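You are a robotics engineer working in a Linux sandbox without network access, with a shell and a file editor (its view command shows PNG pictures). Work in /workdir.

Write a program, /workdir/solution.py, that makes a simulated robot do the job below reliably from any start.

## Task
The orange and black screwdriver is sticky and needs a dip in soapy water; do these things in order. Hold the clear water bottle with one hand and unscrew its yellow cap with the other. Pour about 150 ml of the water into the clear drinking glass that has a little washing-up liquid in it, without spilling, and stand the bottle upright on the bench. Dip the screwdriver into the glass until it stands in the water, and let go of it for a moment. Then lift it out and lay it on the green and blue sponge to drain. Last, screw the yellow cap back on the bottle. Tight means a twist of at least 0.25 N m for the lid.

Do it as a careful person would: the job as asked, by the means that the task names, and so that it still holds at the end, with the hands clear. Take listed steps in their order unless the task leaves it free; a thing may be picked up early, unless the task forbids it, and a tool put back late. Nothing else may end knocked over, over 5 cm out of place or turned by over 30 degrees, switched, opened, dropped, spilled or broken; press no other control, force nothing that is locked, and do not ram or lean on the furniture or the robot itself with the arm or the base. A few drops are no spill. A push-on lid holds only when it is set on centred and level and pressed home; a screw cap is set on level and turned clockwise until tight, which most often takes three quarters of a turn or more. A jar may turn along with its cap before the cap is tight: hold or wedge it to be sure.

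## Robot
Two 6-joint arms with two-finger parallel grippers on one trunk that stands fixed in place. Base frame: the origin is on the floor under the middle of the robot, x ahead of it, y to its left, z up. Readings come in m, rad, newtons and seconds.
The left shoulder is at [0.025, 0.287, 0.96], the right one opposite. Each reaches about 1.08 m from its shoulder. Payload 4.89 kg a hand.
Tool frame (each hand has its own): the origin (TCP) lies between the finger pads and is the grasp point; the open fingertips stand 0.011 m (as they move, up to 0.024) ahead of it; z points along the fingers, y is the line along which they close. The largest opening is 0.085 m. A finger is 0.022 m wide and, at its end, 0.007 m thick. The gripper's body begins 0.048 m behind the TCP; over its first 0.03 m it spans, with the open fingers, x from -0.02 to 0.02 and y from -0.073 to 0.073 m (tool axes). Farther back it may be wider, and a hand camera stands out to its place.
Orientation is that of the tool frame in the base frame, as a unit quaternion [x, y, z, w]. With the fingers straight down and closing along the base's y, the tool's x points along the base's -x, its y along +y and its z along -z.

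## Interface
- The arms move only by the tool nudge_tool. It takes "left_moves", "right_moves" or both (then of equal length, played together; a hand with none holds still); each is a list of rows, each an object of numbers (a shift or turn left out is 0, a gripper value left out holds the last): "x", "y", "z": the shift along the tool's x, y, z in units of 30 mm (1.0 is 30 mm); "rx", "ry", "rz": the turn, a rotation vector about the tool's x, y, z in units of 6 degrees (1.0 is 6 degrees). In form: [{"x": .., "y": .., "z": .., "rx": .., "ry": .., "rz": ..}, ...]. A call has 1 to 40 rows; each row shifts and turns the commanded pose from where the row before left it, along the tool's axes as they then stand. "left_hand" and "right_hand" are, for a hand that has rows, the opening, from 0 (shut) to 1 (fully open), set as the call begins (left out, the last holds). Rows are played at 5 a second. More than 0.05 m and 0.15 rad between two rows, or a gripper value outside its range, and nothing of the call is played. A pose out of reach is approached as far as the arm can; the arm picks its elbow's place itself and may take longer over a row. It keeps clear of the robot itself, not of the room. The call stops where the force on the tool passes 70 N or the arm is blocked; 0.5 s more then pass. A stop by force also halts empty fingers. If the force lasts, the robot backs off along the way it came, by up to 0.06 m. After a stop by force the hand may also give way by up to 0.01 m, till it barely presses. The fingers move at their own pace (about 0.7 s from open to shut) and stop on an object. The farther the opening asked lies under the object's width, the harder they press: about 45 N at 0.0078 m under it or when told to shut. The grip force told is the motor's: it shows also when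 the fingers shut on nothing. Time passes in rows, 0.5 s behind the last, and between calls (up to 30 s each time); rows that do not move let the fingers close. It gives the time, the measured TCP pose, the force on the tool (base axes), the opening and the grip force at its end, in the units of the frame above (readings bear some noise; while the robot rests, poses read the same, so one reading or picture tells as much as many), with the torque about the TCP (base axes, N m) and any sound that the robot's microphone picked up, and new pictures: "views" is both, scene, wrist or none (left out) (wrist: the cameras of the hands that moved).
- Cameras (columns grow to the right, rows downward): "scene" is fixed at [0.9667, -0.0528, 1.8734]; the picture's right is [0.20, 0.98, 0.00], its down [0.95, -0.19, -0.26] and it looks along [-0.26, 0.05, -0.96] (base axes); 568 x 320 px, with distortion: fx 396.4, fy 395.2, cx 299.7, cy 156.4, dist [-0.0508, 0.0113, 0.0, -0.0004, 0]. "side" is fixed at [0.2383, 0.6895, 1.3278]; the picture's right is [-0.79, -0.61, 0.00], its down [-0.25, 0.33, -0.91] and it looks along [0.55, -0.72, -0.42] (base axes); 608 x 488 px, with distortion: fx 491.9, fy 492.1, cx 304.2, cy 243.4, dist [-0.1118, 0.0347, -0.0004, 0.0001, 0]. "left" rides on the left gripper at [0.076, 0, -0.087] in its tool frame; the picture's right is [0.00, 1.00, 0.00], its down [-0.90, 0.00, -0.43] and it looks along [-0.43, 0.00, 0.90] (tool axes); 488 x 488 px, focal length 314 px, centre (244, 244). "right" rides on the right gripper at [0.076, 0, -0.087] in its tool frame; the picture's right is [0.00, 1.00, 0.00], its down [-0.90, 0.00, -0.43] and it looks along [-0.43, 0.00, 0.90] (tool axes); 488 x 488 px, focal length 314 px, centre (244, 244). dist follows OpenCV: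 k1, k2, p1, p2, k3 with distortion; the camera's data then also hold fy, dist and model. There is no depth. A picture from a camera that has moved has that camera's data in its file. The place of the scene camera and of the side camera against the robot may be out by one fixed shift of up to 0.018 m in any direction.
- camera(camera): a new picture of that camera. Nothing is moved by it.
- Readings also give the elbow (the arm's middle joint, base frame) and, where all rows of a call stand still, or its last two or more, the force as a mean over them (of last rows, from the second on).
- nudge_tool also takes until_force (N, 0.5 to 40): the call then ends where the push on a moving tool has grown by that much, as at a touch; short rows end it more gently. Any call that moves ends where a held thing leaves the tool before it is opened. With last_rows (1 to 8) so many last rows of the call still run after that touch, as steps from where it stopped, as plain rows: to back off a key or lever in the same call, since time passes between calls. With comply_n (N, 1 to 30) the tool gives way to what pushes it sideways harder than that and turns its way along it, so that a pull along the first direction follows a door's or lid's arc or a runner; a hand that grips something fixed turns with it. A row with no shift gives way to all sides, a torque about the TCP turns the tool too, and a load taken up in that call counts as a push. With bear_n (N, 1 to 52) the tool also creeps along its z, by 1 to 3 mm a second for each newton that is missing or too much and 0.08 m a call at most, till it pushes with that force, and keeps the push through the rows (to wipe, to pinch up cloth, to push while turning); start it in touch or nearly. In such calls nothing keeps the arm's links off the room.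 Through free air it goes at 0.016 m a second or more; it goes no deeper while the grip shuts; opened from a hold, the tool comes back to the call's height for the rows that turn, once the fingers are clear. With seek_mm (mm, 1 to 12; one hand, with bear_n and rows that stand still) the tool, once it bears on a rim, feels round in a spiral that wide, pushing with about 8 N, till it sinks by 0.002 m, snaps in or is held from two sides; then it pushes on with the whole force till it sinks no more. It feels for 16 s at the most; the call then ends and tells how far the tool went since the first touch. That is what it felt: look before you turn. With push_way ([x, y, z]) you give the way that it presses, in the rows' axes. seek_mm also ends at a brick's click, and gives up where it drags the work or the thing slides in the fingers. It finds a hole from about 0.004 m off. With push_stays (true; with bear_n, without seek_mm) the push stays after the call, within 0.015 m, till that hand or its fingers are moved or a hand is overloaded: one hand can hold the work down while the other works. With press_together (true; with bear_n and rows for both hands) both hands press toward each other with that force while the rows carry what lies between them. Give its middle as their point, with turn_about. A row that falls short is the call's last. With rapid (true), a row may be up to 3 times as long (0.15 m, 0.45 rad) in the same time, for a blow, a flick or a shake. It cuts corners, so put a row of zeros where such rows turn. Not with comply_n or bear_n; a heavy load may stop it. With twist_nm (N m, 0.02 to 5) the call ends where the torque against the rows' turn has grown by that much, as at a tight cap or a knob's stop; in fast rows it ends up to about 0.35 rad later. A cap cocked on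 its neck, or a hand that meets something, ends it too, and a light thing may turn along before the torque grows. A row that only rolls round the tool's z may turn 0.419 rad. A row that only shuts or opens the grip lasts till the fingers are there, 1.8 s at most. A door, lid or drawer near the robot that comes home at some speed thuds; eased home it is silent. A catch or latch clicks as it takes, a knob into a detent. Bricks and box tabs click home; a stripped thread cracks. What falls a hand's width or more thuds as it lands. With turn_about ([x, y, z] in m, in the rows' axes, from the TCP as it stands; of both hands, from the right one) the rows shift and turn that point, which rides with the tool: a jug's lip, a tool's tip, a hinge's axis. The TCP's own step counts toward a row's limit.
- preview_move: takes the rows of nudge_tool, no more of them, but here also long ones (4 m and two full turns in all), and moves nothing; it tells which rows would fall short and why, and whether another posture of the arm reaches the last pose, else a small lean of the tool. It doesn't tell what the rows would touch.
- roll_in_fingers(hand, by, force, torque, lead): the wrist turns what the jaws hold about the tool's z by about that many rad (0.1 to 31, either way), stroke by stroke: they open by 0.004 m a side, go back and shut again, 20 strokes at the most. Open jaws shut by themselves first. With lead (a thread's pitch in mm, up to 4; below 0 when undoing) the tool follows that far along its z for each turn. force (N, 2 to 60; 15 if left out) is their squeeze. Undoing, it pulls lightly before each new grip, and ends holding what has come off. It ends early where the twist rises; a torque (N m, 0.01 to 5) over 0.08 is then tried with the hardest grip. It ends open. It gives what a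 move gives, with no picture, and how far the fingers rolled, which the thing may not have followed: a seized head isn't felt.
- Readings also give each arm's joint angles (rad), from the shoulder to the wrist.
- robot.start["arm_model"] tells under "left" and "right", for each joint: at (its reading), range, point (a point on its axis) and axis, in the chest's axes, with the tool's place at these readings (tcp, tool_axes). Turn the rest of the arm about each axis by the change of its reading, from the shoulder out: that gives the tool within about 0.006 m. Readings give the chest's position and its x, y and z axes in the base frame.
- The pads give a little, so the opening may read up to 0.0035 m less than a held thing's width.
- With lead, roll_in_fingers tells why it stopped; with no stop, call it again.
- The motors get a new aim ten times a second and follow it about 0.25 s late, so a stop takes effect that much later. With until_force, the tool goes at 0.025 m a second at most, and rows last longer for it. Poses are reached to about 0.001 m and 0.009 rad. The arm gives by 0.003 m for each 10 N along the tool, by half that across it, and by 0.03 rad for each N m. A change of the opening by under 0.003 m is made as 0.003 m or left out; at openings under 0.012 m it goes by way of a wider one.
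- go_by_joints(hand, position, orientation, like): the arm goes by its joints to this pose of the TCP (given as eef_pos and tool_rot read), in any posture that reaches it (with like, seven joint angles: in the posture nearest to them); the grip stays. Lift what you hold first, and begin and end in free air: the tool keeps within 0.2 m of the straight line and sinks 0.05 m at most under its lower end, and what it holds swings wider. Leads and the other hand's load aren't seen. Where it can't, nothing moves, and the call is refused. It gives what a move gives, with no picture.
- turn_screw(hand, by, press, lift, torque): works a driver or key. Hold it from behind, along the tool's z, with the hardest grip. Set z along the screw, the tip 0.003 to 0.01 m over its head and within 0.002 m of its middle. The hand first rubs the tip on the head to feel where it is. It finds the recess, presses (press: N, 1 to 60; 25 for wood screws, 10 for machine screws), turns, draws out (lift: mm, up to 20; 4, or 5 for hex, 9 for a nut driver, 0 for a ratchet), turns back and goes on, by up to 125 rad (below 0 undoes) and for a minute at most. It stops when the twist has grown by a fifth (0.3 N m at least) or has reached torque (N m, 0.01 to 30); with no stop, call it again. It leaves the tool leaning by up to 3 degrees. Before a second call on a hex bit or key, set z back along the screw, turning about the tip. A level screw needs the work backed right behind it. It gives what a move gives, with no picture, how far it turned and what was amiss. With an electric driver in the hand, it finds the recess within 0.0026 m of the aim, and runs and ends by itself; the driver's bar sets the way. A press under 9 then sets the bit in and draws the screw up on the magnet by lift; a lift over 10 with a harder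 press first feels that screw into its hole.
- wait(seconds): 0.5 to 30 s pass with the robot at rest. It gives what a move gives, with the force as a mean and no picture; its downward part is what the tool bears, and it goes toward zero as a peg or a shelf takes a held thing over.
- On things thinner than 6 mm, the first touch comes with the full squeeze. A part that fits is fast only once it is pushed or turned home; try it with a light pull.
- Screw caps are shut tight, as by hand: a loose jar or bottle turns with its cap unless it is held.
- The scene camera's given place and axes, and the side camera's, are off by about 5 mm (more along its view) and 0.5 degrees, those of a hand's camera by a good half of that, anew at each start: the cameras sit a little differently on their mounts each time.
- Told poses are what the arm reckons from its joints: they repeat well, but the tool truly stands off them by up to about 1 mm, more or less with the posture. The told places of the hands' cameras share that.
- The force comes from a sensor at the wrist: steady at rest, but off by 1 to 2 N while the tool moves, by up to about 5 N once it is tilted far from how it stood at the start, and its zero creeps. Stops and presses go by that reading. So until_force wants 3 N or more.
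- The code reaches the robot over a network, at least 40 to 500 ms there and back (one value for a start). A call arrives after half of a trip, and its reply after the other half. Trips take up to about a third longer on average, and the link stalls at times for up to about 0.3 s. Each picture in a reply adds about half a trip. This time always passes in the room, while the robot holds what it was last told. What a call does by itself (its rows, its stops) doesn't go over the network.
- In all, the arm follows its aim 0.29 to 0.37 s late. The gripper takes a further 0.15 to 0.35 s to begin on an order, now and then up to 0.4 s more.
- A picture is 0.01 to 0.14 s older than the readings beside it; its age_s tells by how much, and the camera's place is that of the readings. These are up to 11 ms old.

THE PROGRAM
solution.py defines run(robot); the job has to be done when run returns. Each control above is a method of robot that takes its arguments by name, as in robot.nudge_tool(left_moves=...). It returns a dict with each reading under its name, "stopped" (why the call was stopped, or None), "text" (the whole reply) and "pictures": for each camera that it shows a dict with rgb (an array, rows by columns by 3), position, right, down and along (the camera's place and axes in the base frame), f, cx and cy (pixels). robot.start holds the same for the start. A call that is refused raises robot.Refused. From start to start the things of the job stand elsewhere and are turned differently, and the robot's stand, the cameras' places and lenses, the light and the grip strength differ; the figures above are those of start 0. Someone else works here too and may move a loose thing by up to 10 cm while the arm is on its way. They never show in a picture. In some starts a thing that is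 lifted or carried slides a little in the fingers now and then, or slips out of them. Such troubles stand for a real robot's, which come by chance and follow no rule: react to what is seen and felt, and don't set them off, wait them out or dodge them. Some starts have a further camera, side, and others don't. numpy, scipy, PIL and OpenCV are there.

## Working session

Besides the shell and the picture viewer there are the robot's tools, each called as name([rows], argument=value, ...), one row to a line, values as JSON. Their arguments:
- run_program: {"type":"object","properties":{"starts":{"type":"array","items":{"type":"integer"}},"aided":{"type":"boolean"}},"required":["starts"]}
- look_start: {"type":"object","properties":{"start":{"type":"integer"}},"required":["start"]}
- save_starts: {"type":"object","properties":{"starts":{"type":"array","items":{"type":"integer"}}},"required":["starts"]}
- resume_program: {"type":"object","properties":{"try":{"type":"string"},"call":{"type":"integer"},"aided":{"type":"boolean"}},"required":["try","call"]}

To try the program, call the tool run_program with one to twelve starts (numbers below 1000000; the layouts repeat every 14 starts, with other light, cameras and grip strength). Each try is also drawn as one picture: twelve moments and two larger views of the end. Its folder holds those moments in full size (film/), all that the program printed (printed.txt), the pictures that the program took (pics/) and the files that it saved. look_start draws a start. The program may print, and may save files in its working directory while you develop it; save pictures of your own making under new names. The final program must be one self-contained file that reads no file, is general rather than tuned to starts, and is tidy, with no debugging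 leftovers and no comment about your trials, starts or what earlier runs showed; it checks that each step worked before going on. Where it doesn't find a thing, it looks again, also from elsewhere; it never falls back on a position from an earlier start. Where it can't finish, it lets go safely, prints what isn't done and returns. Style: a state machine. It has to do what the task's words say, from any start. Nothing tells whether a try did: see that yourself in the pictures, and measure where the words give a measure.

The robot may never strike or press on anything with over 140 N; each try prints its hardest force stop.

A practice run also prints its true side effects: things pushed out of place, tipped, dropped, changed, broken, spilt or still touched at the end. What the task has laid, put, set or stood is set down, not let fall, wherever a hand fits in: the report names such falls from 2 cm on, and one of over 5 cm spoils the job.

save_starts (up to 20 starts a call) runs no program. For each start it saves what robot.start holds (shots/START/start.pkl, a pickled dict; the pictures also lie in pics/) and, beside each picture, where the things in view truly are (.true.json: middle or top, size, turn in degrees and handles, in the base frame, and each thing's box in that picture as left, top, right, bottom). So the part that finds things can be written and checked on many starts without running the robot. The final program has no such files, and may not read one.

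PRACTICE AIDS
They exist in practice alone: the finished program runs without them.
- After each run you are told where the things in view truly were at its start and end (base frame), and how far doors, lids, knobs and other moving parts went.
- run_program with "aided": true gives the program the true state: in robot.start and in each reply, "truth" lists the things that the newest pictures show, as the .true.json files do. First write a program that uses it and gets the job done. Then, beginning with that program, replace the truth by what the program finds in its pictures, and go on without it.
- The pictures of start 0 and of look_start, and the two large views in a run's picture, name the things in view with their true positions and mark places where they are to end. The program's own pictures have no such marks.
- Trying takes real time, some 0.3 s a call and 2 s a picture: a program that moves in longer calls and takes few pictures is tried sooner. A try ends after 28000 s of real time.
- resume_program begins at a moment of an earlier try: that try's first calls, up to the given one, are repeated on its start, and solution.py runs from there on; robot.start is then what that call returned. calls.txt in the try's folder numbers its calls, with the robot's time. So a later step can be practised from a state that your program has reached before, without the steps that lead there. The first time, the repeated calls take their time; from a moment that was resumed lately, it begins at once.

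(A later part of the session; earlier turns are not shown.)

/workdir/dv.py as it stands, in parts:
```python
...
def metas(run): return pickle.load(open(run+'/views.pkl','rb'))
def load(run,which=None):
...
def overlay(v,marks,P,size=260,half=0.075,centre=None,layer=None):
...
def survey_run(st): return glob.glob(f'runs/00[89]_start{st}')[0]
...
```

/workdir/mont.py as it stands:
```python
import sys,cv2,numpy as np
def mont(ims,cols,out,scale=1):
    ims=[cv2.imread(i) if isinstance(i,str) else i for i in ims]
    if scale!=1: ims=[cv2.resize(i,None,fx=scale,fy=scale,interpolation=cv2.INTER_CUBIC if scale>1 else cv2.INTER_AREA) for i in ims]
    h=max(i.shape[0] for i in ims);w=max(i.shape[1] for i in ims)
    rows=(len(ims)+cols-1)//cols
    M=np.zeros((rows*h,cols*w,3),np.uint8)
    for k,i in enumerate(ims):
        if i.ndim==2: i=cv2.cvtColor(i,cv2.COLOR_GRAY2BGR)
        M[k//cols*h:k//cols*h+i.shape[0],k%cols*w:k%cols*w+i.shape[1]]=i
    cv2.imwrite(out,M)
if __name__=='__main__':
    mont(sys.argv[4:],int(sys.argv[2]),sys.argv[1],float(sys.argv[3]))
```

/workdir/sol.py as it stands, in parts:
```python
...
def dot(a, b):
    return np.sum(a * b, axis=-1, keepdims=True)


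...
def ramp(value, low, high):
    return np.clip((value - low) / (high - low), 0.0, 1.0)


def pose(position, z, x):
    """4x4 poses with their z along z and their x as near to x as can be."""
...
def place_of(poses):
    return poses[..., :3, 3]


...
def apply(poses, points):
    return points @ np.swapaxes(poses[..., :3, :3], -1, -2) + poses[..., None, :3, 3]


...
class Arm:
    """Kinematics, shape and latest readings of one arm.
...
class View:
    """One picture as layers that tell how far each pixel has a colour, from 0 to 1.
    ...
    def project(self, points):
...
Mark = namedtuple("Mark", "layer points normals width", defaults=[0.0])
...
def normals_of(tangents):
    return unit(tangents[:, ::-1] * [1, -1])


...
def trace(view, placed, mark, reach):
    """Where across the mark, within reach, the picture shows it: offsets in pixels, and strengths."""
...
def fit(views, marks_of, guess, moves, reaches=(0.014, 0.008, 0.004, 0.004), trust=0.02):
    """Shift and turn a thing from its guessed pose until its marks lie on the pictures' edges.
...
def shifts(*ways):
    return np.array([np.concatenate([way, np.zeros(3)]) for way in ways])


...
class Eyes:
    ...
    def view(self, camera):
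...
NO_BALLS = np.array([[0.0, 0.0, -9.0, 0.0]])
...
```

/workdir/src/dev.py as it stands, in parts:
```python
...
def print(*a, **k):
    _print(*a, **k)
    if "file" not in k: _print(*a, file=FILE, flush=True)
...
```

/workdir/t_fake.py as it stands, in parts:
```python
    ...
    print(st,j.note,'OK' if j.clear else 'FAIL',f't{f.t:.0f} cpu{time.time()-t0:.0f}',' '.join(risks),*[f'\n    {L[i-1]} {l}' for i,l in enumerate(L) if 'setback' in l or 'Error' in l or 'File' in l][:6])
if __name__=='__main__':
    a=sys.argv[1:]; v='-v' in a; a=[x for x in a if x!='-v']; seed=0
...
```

View /workdir/v/a.png

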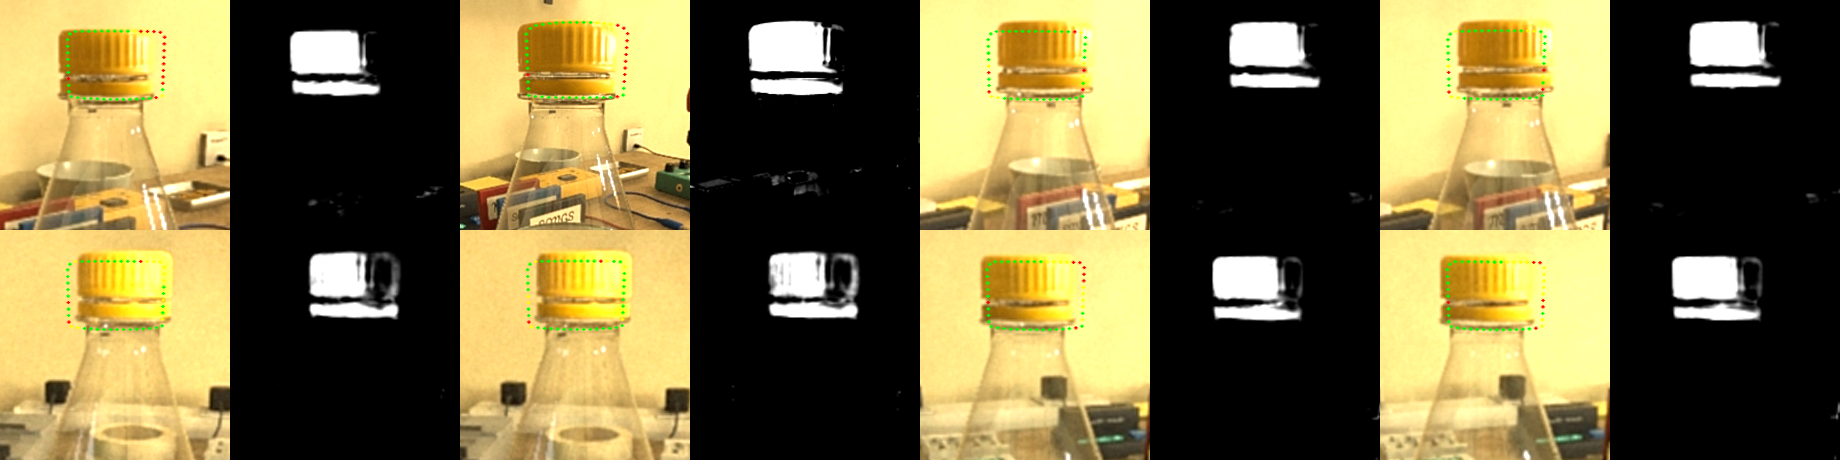

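```bash
cd /workdir && cat > t1.py <<'EOF'
from dv import *
ims=[]
for st in range(10):
    s=pickle.load(open(f'shots/{st}/start.pkl','rb'))
    for c in ('left','right'):
        p=s['pictures'][c]; a=Arm(c,s); inv=np.linalg.inv(a.pose)
        pl=apply(inv,np.array([p['position']]))[0]; ax=np.array([p[k] for k in('right','down','along')])@a.pose[:3,:3]
        print(st,c,(pl*1000).round(1),ax[2].round(4),ax[0].round(4),p['f'],p['cx'],p['cy'],p['rgb'].shape,p.get('dist'),round(a.opening,4))
        if c=='left' and st<8: ims.append(p['rgb'][...,::-1])
mont(ims,4,'v/a.png',0.95)
EOF
python3 t1.py
```

```text
0 left [ 76.   -0.  -87.9] [-0.43  -0.001  0.903] [0.    1.    0.001] 313.5 244.0 244.0 (488, 488, 3) None 0.0851
0 right [ 77.6   0.4 -87.3] [-0.431 -0.001  0.902] [-0.001  1.     0.001] 313.5 244.0 244.0 (488, 488, 3) None 0.0851
1 left [ 76.2   0.2 -87.8] [-0.431 -0.001  0.902] [0.001 1.    0.001] 313.5 244.0 244.0 (488, 488, 3) None 0.0853
1 right [ 76.9  -1.  -87.3] [-0.431 -0.     0.902] [0.001 1.    0.001] 313.5 244.0 244.0 (488, 488, 3) None 0.0853
2 left [ 76.2   0.  -87.6] [-0.432 -0.002  0.902] [-0.     1.     0.002] 313.5 244.0 244.0 (488, 488, 3) None 0.0851
2 right [ 76.8   0.1 -87.2] [-0.431 -0.002  0.902] [-0.002  1.     0.001] 313.5 244.0 244.0 (488, 488, 3) None 0.0851
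3 left [ 76.4   0.3 -87.8] [-0.43   0.     0.903] [-0.001  1.    -0.   ] 313.5 244.0 244.0 (488, 488, 3) None 0.0852
3 right [ 76.5  -0.8 -86.9] [-0.43   0.     0.903] [ 0.  1. -0.] 313.5 244.0 244.0 (488, 488, 3) None 0.0852
4 left [ 76.2   0.1 -88. ] [-0.431  0.001  0.902] [-0.001  1.    -0.001] 313.5 244.0 244.0 (488, 488, 3) None 0.0853
4 right [ 76.8  -0.9 -87.4] [-0.432  0.     0.902] [-0.  1. -0.] 313.5 244.0 244.0 (488, 488, 3) None 0.0853
5 left [ 76.6  -0.2 -88. ] [-0.429 -0.     0.903] [0. 1. 0.] 313.5 244.0 244.0 (488, 488, 3) None 0.0851
5 right [ 75.4   0.  -87.4] [-0.429  0.001  0.903] [ 0.001  1.    -0.   ] 313.5 244.0 244.0 (488, 488, 3) None 0.0851
6 left [ 76.7  -0.3 -87.8] [-0.429 -0.002  0.903] [-0.     1.     0.002] 313.5 244.0 244.0 (488, 488, 3) None 0.0851
6 right [ 76.3   0.6 -86.9] [-0.429 -0.001  0.903] [0.    1.    0.001] 313.5 244.0 244.0 (488, 488, 3) None 0.0851
7 left [ 76.7  -0.1 -87.9] [-0.43   0.001  0.903] [-0.001  1.    -0.001] 313.5 244.0 244.0 (488, 488, 3) None 0.0853
7 right [ 76.1   0.9 -87.3] [-0.429  0.001  0.903] [-0.001  1.    -0.001] 313.5 244.0 244.0 (488, 488, 3) None 0.0853
8 left [ 76.4  -0.1 -87.9] [-0.431  0.     0.902] [ 0.  1. -0.] 313.5 244.0 244.0 (488, 488, 3) None 0.0853
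8 right [ 76.1   0.7 -87.4] [-0.43   0.     0.903] [ 0.  1. -0.] 313.5 244.0 244.0 (488, 488, 3) None 0.0853
9 left [ 76.2   0.2 -87.9] [-0.43  -0.002  0.903] [-0.001  1.     0.002] 313.5 244.0 244.0 (488, 488, 3) None 0.0852
9 right [ 77.5  -0.2 -87.1] [-0.43  -0.     0.903] [-0.  1.  0.] 313.5 244.0 244.0 (488, 488, 3) None 0.0852
```

View /workdir/v/a.png

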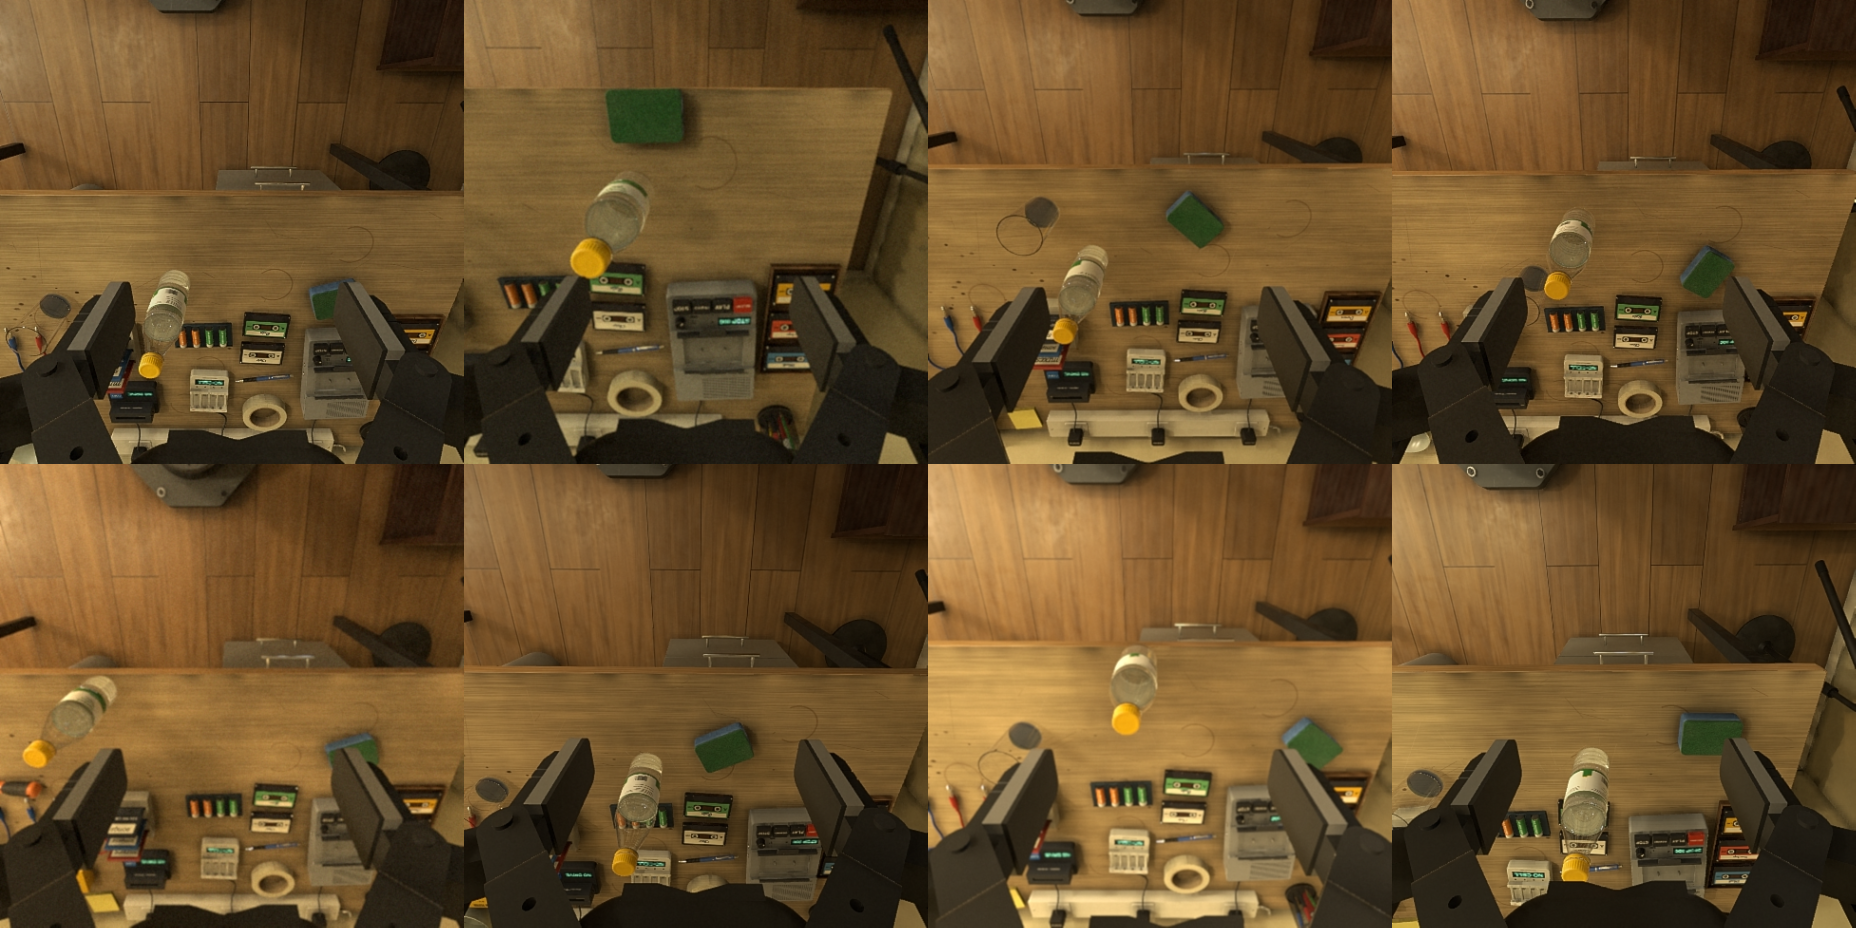

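```bash
cd /workdir && cat > t1.py <<'EOF'
from dv import *
ims=[]
for st in (0,1,4,6):
    L=load(survey_run(st))
    for c in ('left',):
        vs=[v for v,m in L if m['camera']==c]
        s=pickle.load(open(f'shots/{st}/start.pkl','rb'))
        rgb=np.max([v.camera['rgb'] for v in vs]+[s['pictures'][c]['rgb']],axis=0)
        ims.append(cv2.resize(cv2.convertScaleAbs(rgb[260:488,0:488,::-1],alpha=1.5),None,fx=1.9,fy=1.9,interpolation=cv2.INTER_CUBIC))
        print(len(vs))
mont(ims,2,'v/a.png',1)
EOF
python3 t1.py
```

```text
2
2
2
4
```

View /workdir/v/a.png

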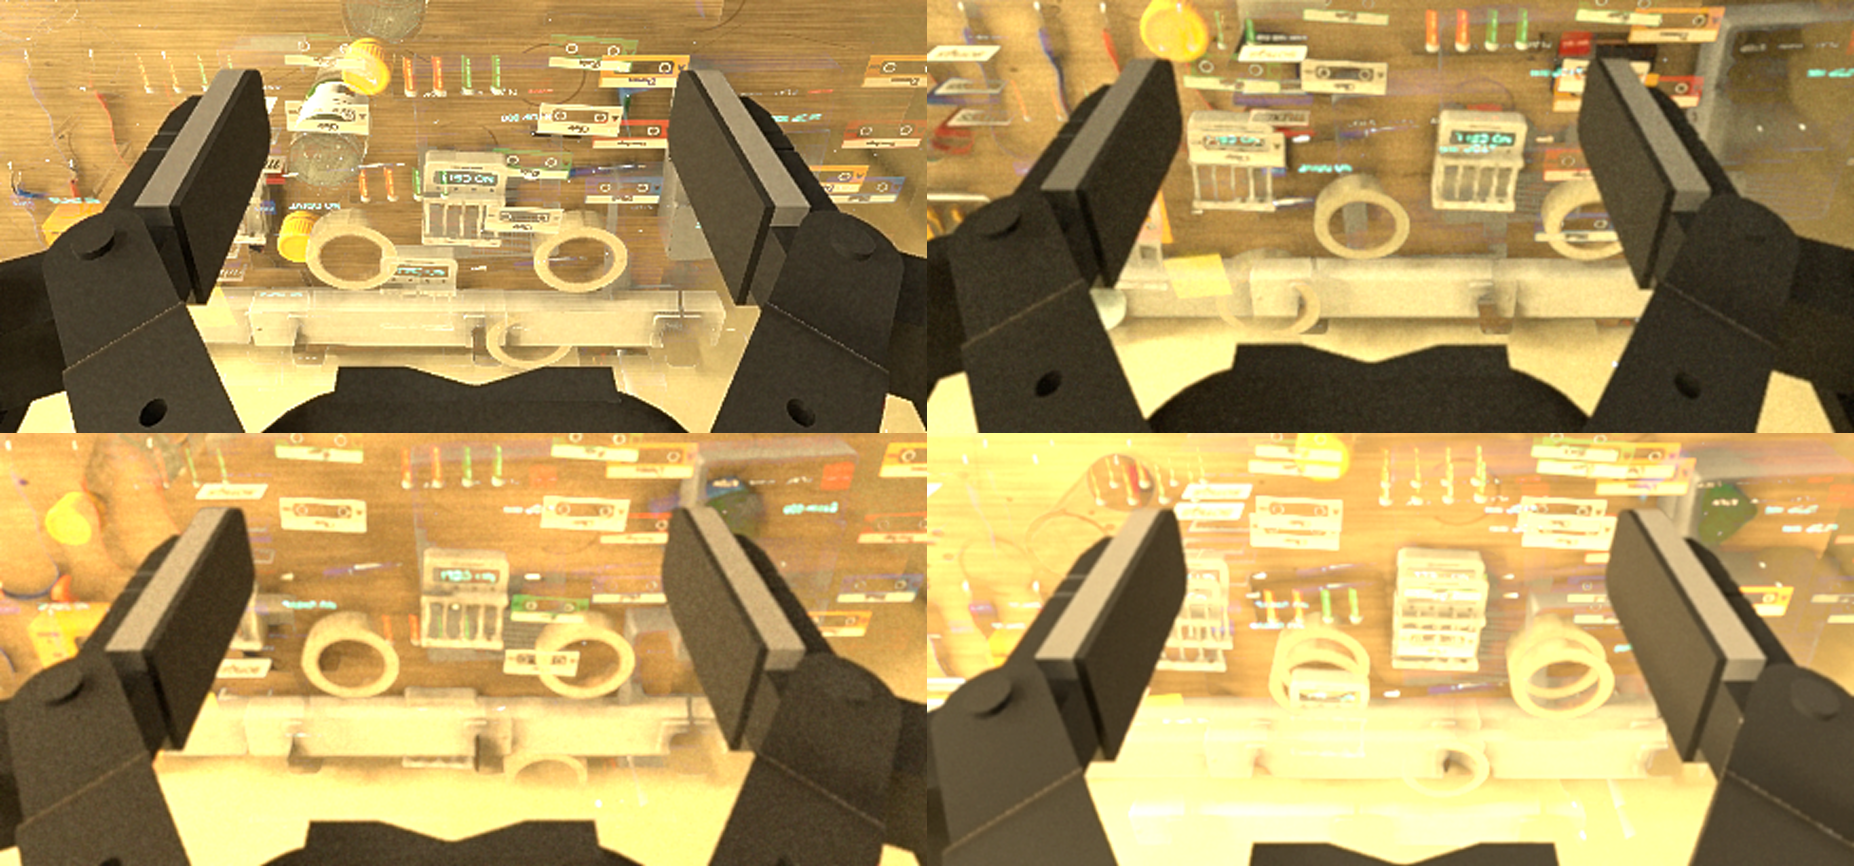

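```bash
cd /workdir && cat > t_cal.py <<'EOF'
from dv import *
def composite(st,c):
    L=[(v,m) for v,m in load(survey_run(st)) if m['camera']==c][:2]
    v,m=L[-1]; tool=m['arms'][c=='right'][0]; inv=np.linalg.inv(tool)
    pic=dict(v.camera,rgb=np.max([v.camera['rgb'] for v,m in L],axis=0),position=apply(inv,v.place[None])[0],**{k:np.array(v.camera[k])@tool[:3,:3] for k in('right','down','along')})
    w=View(pic,v.tint,NO_BALLS); w.layers['dark']=ramp(-w.layers['light'],0.3,1.1)
    return w
def seg_marks(SEG):
    def marks(view,placed):
        out=[]
        for side in (1,-1):
            for a,b in SEG*[1,side,1]:
                pts=np.linspace(a,b,8); t=np.diff(view.project(apply(placed,np.array([a,b]))),axis=0)
                out.append(Mark('dark',pts,np.repeat(side*normals_of(t),8,0)))
        return out
    return marks
if __name__=='__main__':
    V=[composite(st,c) for st in range(14) for c in('left','right')]
    pickle.dump(V,open('v/comp.pkl','wb'))
    print(np.array([v.place for v in V])*1000)
    v=V[0]
    print([round(float(v.layers['light'][y,x]),2) for x,y in[(120,350),(110,325),(80,440),(244,475),(244,330)]])
EOF
python3 t_cal.py | tail -32
cat > t1.py <<'EOF'
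from t_cal import *
V=pickle.load(open('v/comp.pkl','rb'))
SEG=np.array([[[.011,.0425,-.024],[.011,.0425,.006]],[[.008,.0425,.011],[-.006,.0425,.011]],[[-.011,.0425,.005],[-.011,.0425,-.024]],[[.011,.049,-.0265],[.011,.045,-.0265]]])
ims=[]
for v in V[:8]:
    P=np.eye(4); mk=seg_marks(SEG); s=fit([v],mk,P,shifts(*np.eye(3)),reaches=(.006,.003,.0015,.0015))
    print(place_of(s.pose)*1000,s.quality)
    ims.append(overlay(v,mk,s.pose,size=460,half=0.075,centre=np.array([0,0,-0.01])))
mont(ims,4,'v/a.png',1)
EOF
python3 t1.py
```

```text
[[ 76.225   0.271 -88.052]
 [ 77.577  -0.04  -87.546]
 [ 75.9     0.375 -87.599]
 [ 77.     -1.174 -87.098]
 [ 76.1    -0.3   -87.8  ]
 [ 77.225   0.255 -87.155]
 [ 76.2     0.375 -87.599]
 [ 76.7    -1.075 -87.498]
 [ 76.276   0.776 -88.146]
 [ 76.4    -1.674 -87.197]
 [ 76.5     0.405 -88.099]
 [ 75.125  -0.175 -87.35 ]
 [ 76.1    -0.024 -87.9  ]
 [ 76.      0.6   -87.3  ]
 [ 76.573   0.276 -88.061]
 [ 76.2     0.8   -87.3  ]
 [ 76.6     0.176 -88.1  ]
 [ 76.3     0.425 -87.301]
 [ 76.076   0.428 -87.947]
 [ 77.4    -0.674 -87.199]
 [ 76.5     0.2   -88.1  ]
 [ 76.274  -1.174 -86.945]
 [ 75.875   0.024 -87.548]
 [ 77.2     0.034 -87.3  ]
 [ 76.049   0.476 -87.904]
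 [ 77.398  -1.055 -87.1  ]
 [ 75.7     0.023 -87.4  ]
 [ 77.1    -0.375 -87.399]]
[-1.1, 0.03, -0.75, -0.85, -0.05]
[ 6.391  1.184 -9.499] 0.23566004051140688
[  8.699   1.257 -10.61 ] 0.25827641790820305
[ 7.506 -1.635 -8.832] 0.25963961139799197
[-3.695  6.147  7.401] 0.16182081300553483
[-1.085  3.539 -0.158] 0.1224161698030974
[ 4.814 -3.283  0.393] 0.10896945985135431
[ 6.817  0.781 -7.814] 0.24445089508792628
[ 8.417 -0.91  -3.14 ] 0.15721943164649216
```

View /workdir/v/a.png

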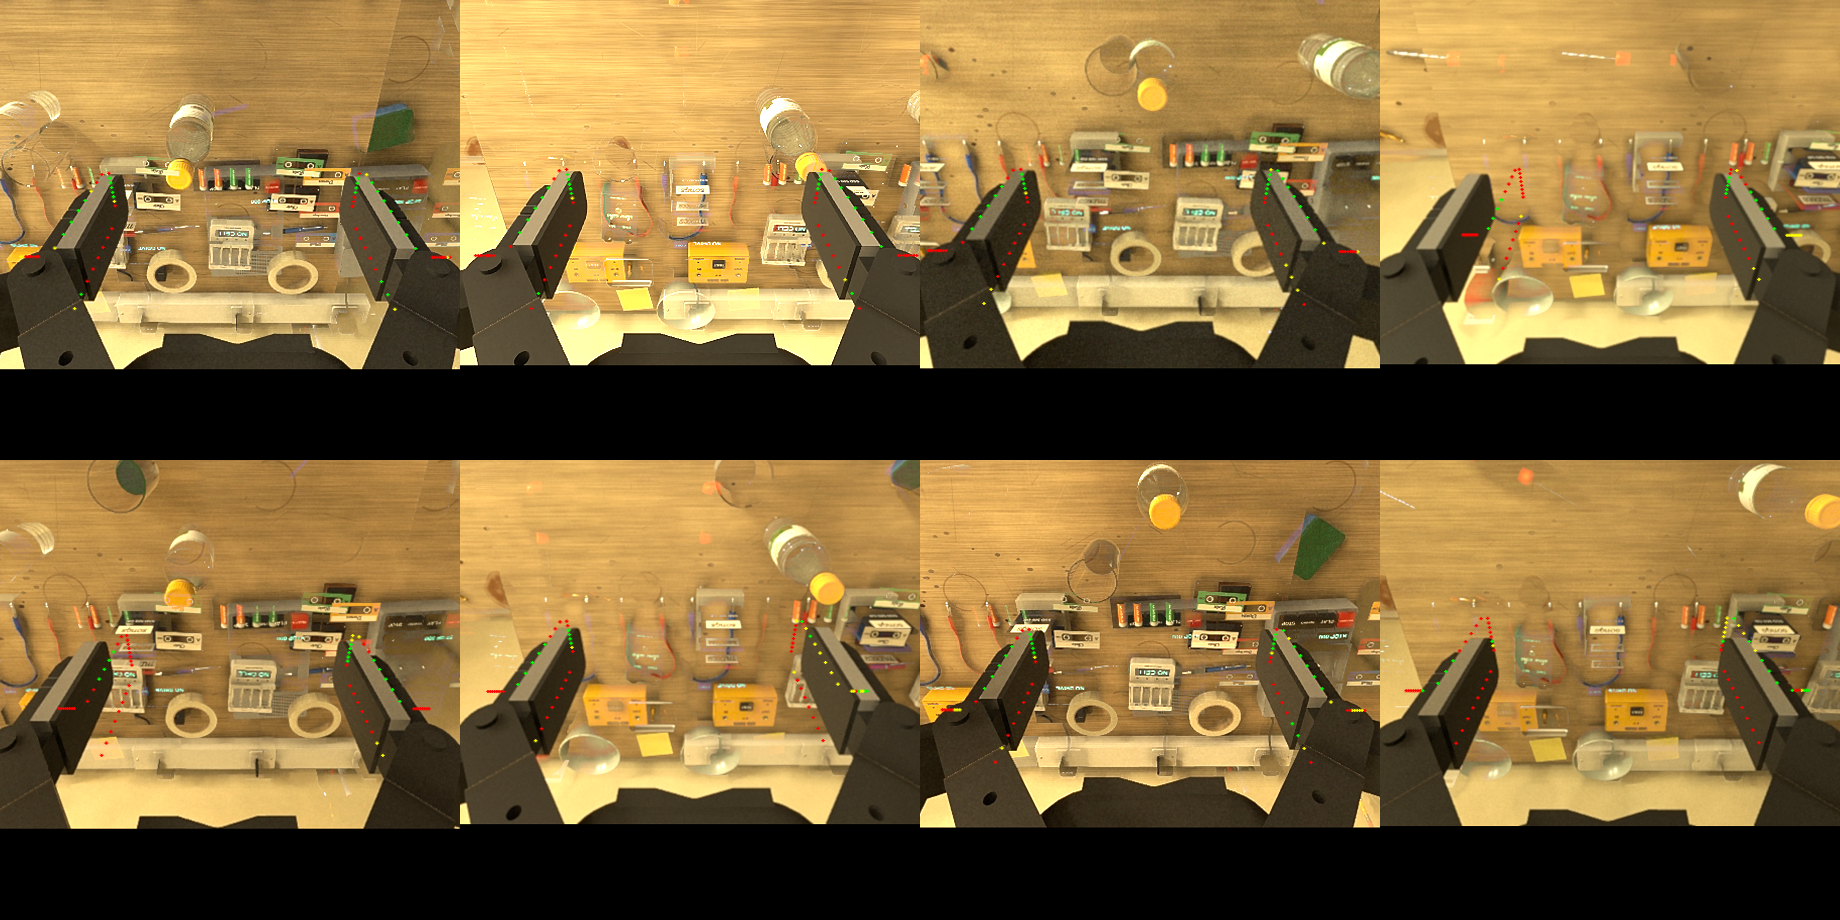

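```bash
cd /workdir && sed -i 's/np.repeat(side\*normals_of/np.repeat(-side*normals_of/' t_cal.py && python3 t1.py && cat > t2.py <<'EOF'
from dv import *
for run in ('runs/010_start2','runs/010_start9'):
  for c in ('left','right'):
    R=[]
    for m in metas(run):
        if m['camera']==c:
            tool=m['arms'][c=='right'][0]; 
            pl=apply(np.linalg.inv(tool),np.array([m['cam']['position']]))[0]
            R.append(np.concatenate([1000*pl,1000*(np.array(m['cam']['position'])-apply(tool,np.array([[.0763,0,-.0875]]))[0])]))
    R=np.array(R); print(run,c,len(R)); print(R[::max(1,len(R)//8)].round(1))
EOF
python3 t2.py
```

```text
[-1.232  1.515 -0.252] 0.8121060631756336
[ 1.062  1.64  -0.757] 0.906351141937412
[-0.065 -1.88   1.741] 0.8341830320746633
[ 0.449 -2.647 -1.573] 0.8608517100953538
[-0.279 -2.518 -5.068] 0.8003160349024835
[ 2.613  1.099 -0.649] 0.8994723259187911
[-0.802  1.042  2.781] 0.7303818301732599
[ 0.586 -0.704 -3.744] 0.8796797246640242
runs/010_start2 left 28
[[ 76.   -0.1 -87.7   0.3  -0.1   0.2]
 [ 77.4  -0.2 -86.7   0.7  -0.3   1.1]
 [ 77.2   0.1 -87.   -0.2  -0.7   0.7]
 [ 77.2  -0.3 -87.3   0.2  -0.5   0.9]
 [ 77.2  -0.3 -86.3   1.3  -0.1   0.9]
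 [ 76.1  -0.2 -87.6   0.2  -0.2   0.1]
 [ 76.4  -0.3 -87.9  -0.1  -0.3   0.4]
 [ 76.2   0.1 -87.7   0.1   0.1   0.2]
 [ 76.4  -0.  -87.6  -0.1  -0.    0.1]
 [ 76.1  -0.  -87.5   0.2  -0.   -0. ]]
runs/010_start2 right 47
[[ 76.9   0.3 -87.   -0.6   0.3  -0.5]
 [ 76.1  -0.7 -86.8  -0.1   0.8  -0.6]
 [ 76.4  -0.6 -86.7   0.1   0.6  -0.8]
 [ 76.3  -0.5 -86.7  -0.    0.6  -0.8]
 [ 78.   -1.  -87.3  -1.7  -1.   -0.2]
 [ 77.7  -1.2 -86.8  -1.4  -1.2  -0.7]
 [ 78.   -1.1 -87.2  -1.7  -1.1  -0.3]
 [ 76.9  -1.3 -87.7  -0.4  -1.2  -0.7]
 [ 77.8  -0.6 -86.5  -1.   -1.3  -1. ]
 [ 77.8  -1.2 -87.3  -1.5  -1.2  -0.2]]
runs/010_start9 left 17
[[ 76.   -0.  -87.9   0.3  -0.    0.4]
 [ 77.6  -0.3 -86.7   0.8  -0.3   1.3]
 [ 76.2   0.5 -87.9   0.1   0.5   0.4]
 [ 75.9   0.1 -87.7   0.4   0.1   0.2]
 [ 77.5  -0.  -86.7   0.7  -0.5   1.2]
 [ 76.1   0.2 -88.    0.2   0.2   0.5]
 [ 76.1  -0.  -87.6   0.2  -0.    0.1]
 [ 77.7  -0.1 -86.4   0.9  -0.6   1.4]
 [ 76.    0.2 -87.8   0.2   0.2   0.3]]
runs/010_start9 right 12
[[ 77.6   0.1 -87.   -1.3   0.1  -0.5]
 [ 77.5  -0.7 -87.1  -1.2  -0.7  -0.4]
 [ 77.9   0.  -87.3  -1.6   0.   -0.2]
 [ 77.4  -0.4 -87.3  -1.1  -0.4  -0.2]
 [ 77.5  -0.5 -87.2  -1.2  -0.5  -0.3]
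 [ 77.6  -0.3 -86.6  -1.3  -0.3  -0.9]
 [ 77.3  -0.2 -87.4  -1.   -0.2  -0.1]
 [ 77.2  -0.5 -87.2  -0.9  -0.5  -0.3]
 [ 77.4  -0.3 -86.9  -1.1  -0.3  -0.6]
 [ 77.4  -0.4 -87.2  -1.1  -0.4  -0.3]
 [ 77.9  -0.1 -87.1  -1.6  -0.   -0.4]
 [ 77.5  -0.5 -87.4  -1.2  -0.5  -0.1]]
```

View /workdir/v/a.png

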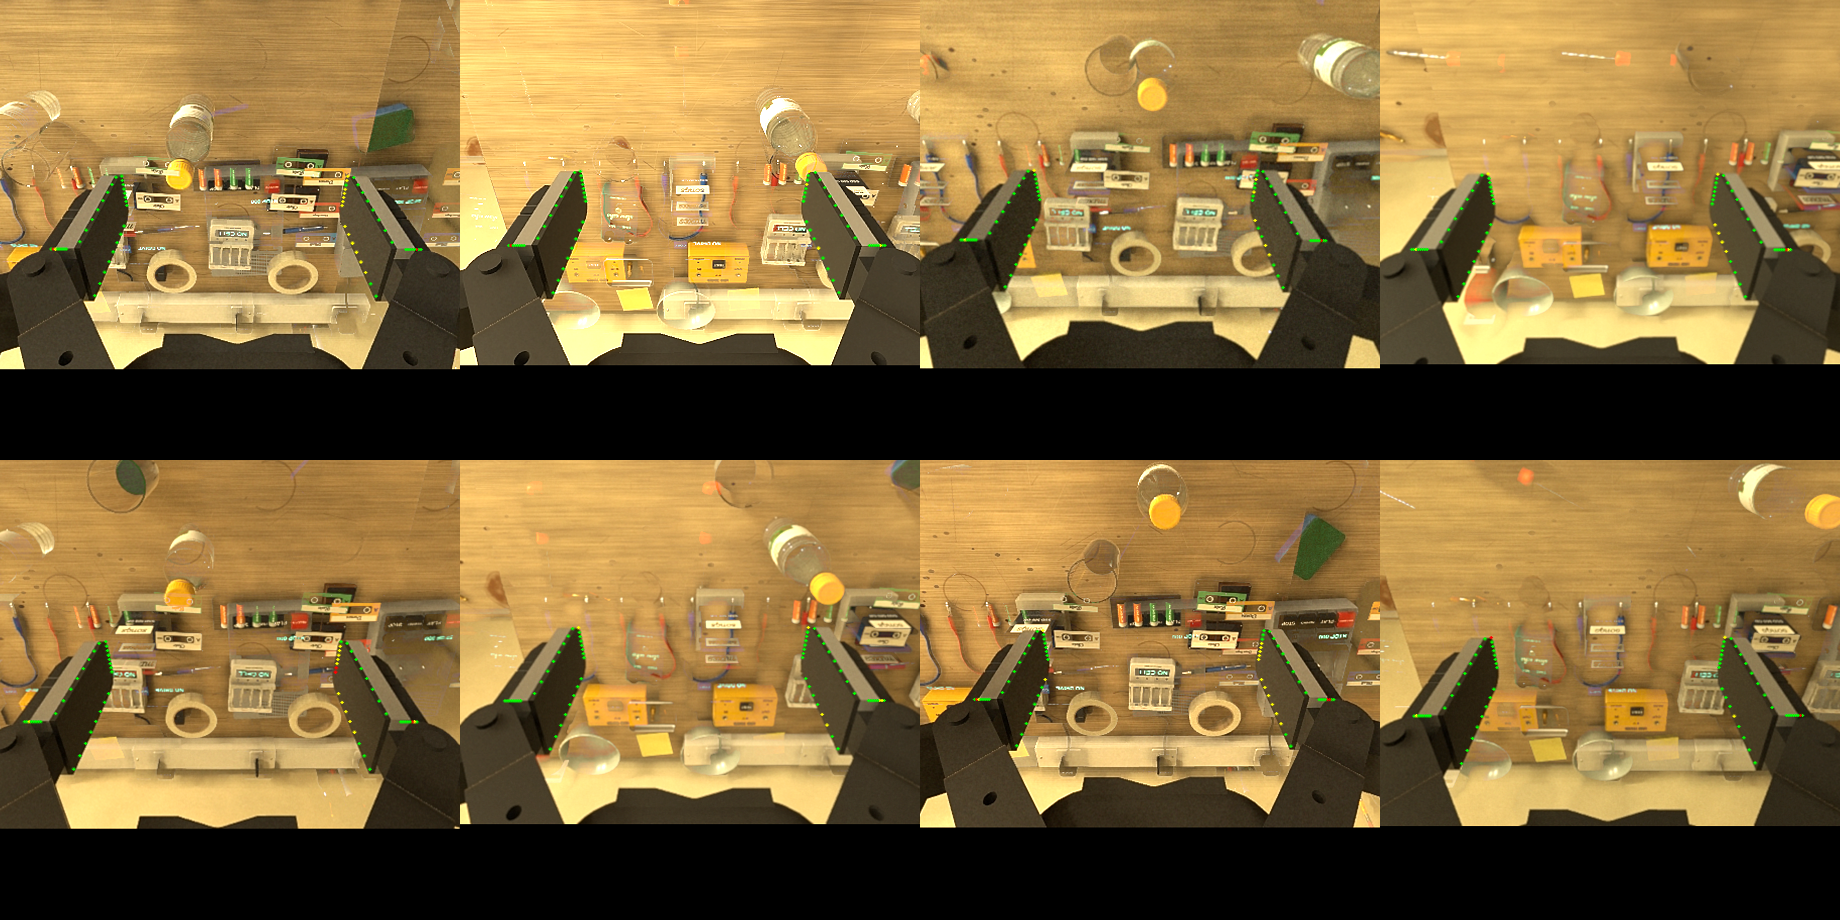

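```bash
cd /workdir && cat > t1.py <<'EOF'
from t_cal import *
V=pickle.load(open('v/comp.pkl','rb'))
for v in V: v.place=np.array([.0763,0,-.0876])
SEG=np.array([[[.011,.0425,-.024],[.011,.0425,.004]],[[.007,.0425,.011],[-.006,.0425,.011]],[[-.011,.0425,.005],[-.011,.0425,-.024]],[[.011,.0485,-.0265],[.011,.0445,-.0265]]])
for name,lo,hi in (('a',0.3,1.1),('b',0.1,0.9),('c',0.0,1.4)):
    for v in V: v.layers['dark']=ramp(-v.layers['light'],lo,hi)
    mk=seg_marks(SEG); S=[fit([v],mk,np.eye(4),shifts(*np.eye(3)),reaches=(.008,.004,.002,.001)) for v in V]
    T=np.array([place_of(s.pose) for s in S])*1000
    print(name,'mean',T.mean(0),'std',T.std(0),'q',np.round([s.quality for s in S],2).min())
    R=np.array([[np.median(trace(v,s.pose,m,0.001)[0]) for m in mk(v,s.pose)] for v,s in zip(V,S)])
    print(' resid px',R.mean(0),R.std(0))
    if name=='a': T0=T
    else: print(' diff',(T-T0).mean(0),(T-T0).std(0),np.abs(T-T0).max(0))
print(T0.round(1).T)
EOF
python3 t1.py
```

```text
a mean [ 1.059  0.043 -2.154] std [1.796 1.584 2.695] q 0.7
 resid px [ 0.383  1.619  1.574 -1.797  0.893  0.376  0.703 -0.133] [0.226 0.545 0.402 2.229 0.426 0.196 0.316 0.182]
b mean [ 0.999  0.03  -1.924] std [1.819 1.584 2.737] q 0.72
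 resid px [ 0.832  1.599  1.78  -0.255  1.369  0.533  1.043 -0.322] [0.364 0.538 0.455 0.919 0.483 0.168 0.393 0.424]
 diff [-0.06  -0.013  0.23 ] [0.112 0.066 0.134] [0.343 0.155 0.679]
c mean [ 1.132  0.142 -2.129] std [1.797 1.586 2.693] q 0.68
 resid px [ 0.208  2.097  2.33   0.204  1.495  0.305  0.71  -0.141] [0.085 0.553 0.268 1.203 0.379 0.158 0.204 0.118]
 diff [0.073 0.099 0.026] [0.064 0.038 0.074] [0.208 0.178 0.18 ]
[[-1.1 -0.2  0.4 -0.2 -0.   1.7 -0.6  0.3 -0.5 -0.2  1.8  3.5  1.7  1.3  1.4  3.2 -1.4  0.2  4.  -1.5  3.4  1.8  2.5 -0.   3.6  5.3 -0.9  0.2]
 [ 1.2  1.7 -2.2 -1.5 -2.2  0.8  0.6  0.4 -1.1 -0.9 -0.6 -0.2  1.   0.7 -1.1  0.6  2.9 -2.   3.1  0.8  2.1  1.1  1.3 -0.2  1.2 -2.6 -1.  -2.8]
 [ 0.1 -0.8  1.7 -2.1 -4.9 -1.1  2.8 -3.9 -2.7 -2.9  1.1 -0.2 -5.4 -3.4  1.6 -4.2 -4.9 -0.3 -6.5 -5.4 -1.3 -0.2 -2.7  0.4 -3.8 -6.  -6.5  1.2]]
```

```bash
cd /workdir && cat > t1.py <<'EOF'
from t_cal import *
V=pickle.load(open('v/comp.pkl','rb'))
for v in V: v.place=np.array([.0763,0,-.0876]); v.layers['dark']=ramp(-v.layers['light'],0.1,1.0)
SEG=np.array([[[.011,.0425,-.024],[.011,.0425,.004]],[[.007,.0425,.011],[-.006,.0425,.011]],[[-.011,.0425,.005],[-.011,.0425,-.024]],[[.011,.0485,-.0265],[.011,.0445,-.0265]]])
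AX=[0,2,0,2]
for it in range(5):
    mk=seg_marks(SEG); S=[fit([v],mk,np.eye(4),shifts(*np.eye(3)),reaches=(.008,.004,.002,.001)) for v in V]
    T=np.array([place_of(s.pose) for s in S])
    R=np.array([[np.median(trace(v,s.pose,m,0.001)[0]) for m in mk(v,s.pose)] for v,s in zip(V,S)])
    print('mean',T.mean(0)*1000,'std',T.std(0)*1000,'q',np.round([s.quality for s in S],2).min(),' resid px',R.mean(0),R.std(0))
    r=np.median(R.reshape(-1,2,4).mean(1),0); v=V[0]; m=mk(v,np.eye(4))
    for k in range(4):
        e=np.eye(3)[AX[k]]; sl=np.mean(dot(v.project(m[k].points+1e-4*e)-v.project(m[k].points),m[k].normals))/1e-4
        sm=np.mean(dot(v.project(m[k].points+T.mean(0)*[1,0,1])-v.project(m[k].points),m[k].normals))
        SEG[k,:,AX[k]]+=(r[k]+sm)/sl
    print((SEG*1000).reshape(4,6))
print((T*1000).round(1).T)
EOF
python3 t1.py
```

```text
mean [ 1.053  0.047 -2.022] std [1.813 1.583 2.712] q 0.72  resid px [ 0.603  1.747  1.897 -0.17   1.273  0.494  0.973 -0.264] [0.237 0.529 0.374 0.96  0.453 0.169 0.334 0.299]
[[ 12.595  42.5   -24.     12.595  42.5     4.   ]
 [  7.     42.5     9.95   -6.     42.5     9.95 ]
 [-11.038  42.5     5.    -11.038  42.5   -24.   ]
 [ 11.     48.5   -27.609  11.     44.5   -27.609]]
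mean [-0.032 -0.112 -0.029] std [1.793 1.584 2.741] q 0.79  resid px [ 0.058  0.368  0.041  0.402 -0.148 -0.162 -0.102  0.072] [0.103 0.516 0.227 1.127 0.293 0.251 0.291 0.238]
[[ 12.552  42.5   -24.     12.552  42.5     4.   ]
 [  7.     42.5     9.997  -6.     42.5     9.997]
 [-11.072  42.5     5.    -11.072  42.5   -24.   ]
 [ 11.     48.5   -27.6    11.     44.5   -27.6  ]]
mean [ 0.009 -0.112 -0.076] std [1.792 1.584 2.74 ] q 0.79  resid px [ 0.062  0.364  0.05   0.402 -0.145 -0.164 -0.092  0.072] [0.103 0.515 0.227 1.124 0.294 0.252 0.292 0.24 ]
[[ 12.556  42.5   -24.     12.556  42.5     4.   ]
 [  7.     42.5     9.996  -6.     42.5     9.996]
 [-11.069  42.5     5.    -11.069  42.5   -24.   ]
 [ 11.     48.5   -27.599  11.     44.5   -27.599]]
mean [ 0.006 -0.112 -0.074] std [1.792 1.584 2.74 ] q 0.79  resid px [ 0.062  0.363  0.05   0.402 -0.145 -0.165 -0.092  0.073] [0.103 0.515 0.227 1.125 0.294 0.252 0.292 0.24 ]
[[ 12.556  42.5   -24.     12.556  42.5     4.   ]
 [  7.     42.5     9.996  -6.     42.5     9.996]
 [-11.069  42.5     5.    -11.069  42.5   -24.   ]
 [ 11.     48.5   -27.599  11.     44.5   -27.599]]
mean [ 0.006 -0.112 -0.074] std [1.792 1.584 2.74 ] q 0.79  resid px [ 0.062  0.363  0.049  0.402 -0.146 -0.165 -0.093  0.072] [0.103 0.515 0.227 1.125 0.294 0.252 0.292 0.24 ]
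[[ 12.556  42.5   -24.     12.556  42.5     4.   ]
 [  7.     42.5     9.996  -6.     42.5     9.996]
 [-11.069  42.5     5.    -11.069  42.5   -24.   ]
 [ 11.     48.5   -27.599  11.     44.5   -27.599]]
[[-2.3 -1.2 -0.7 -1.3 -1.1  0.8 -1.8 -0.7 -1.6 -1.2  0.7  2.5  0.6  0.3  0.3  2.3 -2.5 -0.8  2.9 -2.5  2.3  0.7  1.3 -0.9  2.5  4.3 -2.  -0.8]
 [ 1.   1.6 -2.4 -1.6 -2.4  0.8  0.4  0.3 -1.3 -1.  -0.8 -0.4  0.9  0.6 -1.4  0.6  2.7 -2.1  2.9  0.6  1.8  1.   1.1 -0.4  1.1 -2.7 -1.1 -3. ]
 [ 2.3  1.1  3.8 -0.  -2.8  0.9  5.1 -2.  -0.6 -0.9  3.3  1.9 -3.3 -1.4  3.9 -2.2 -2.8  1.9 -4.4 -3.6  1.   2.  -0.5  2.3 -1.6 -4.  -4.5  3.2]]
```

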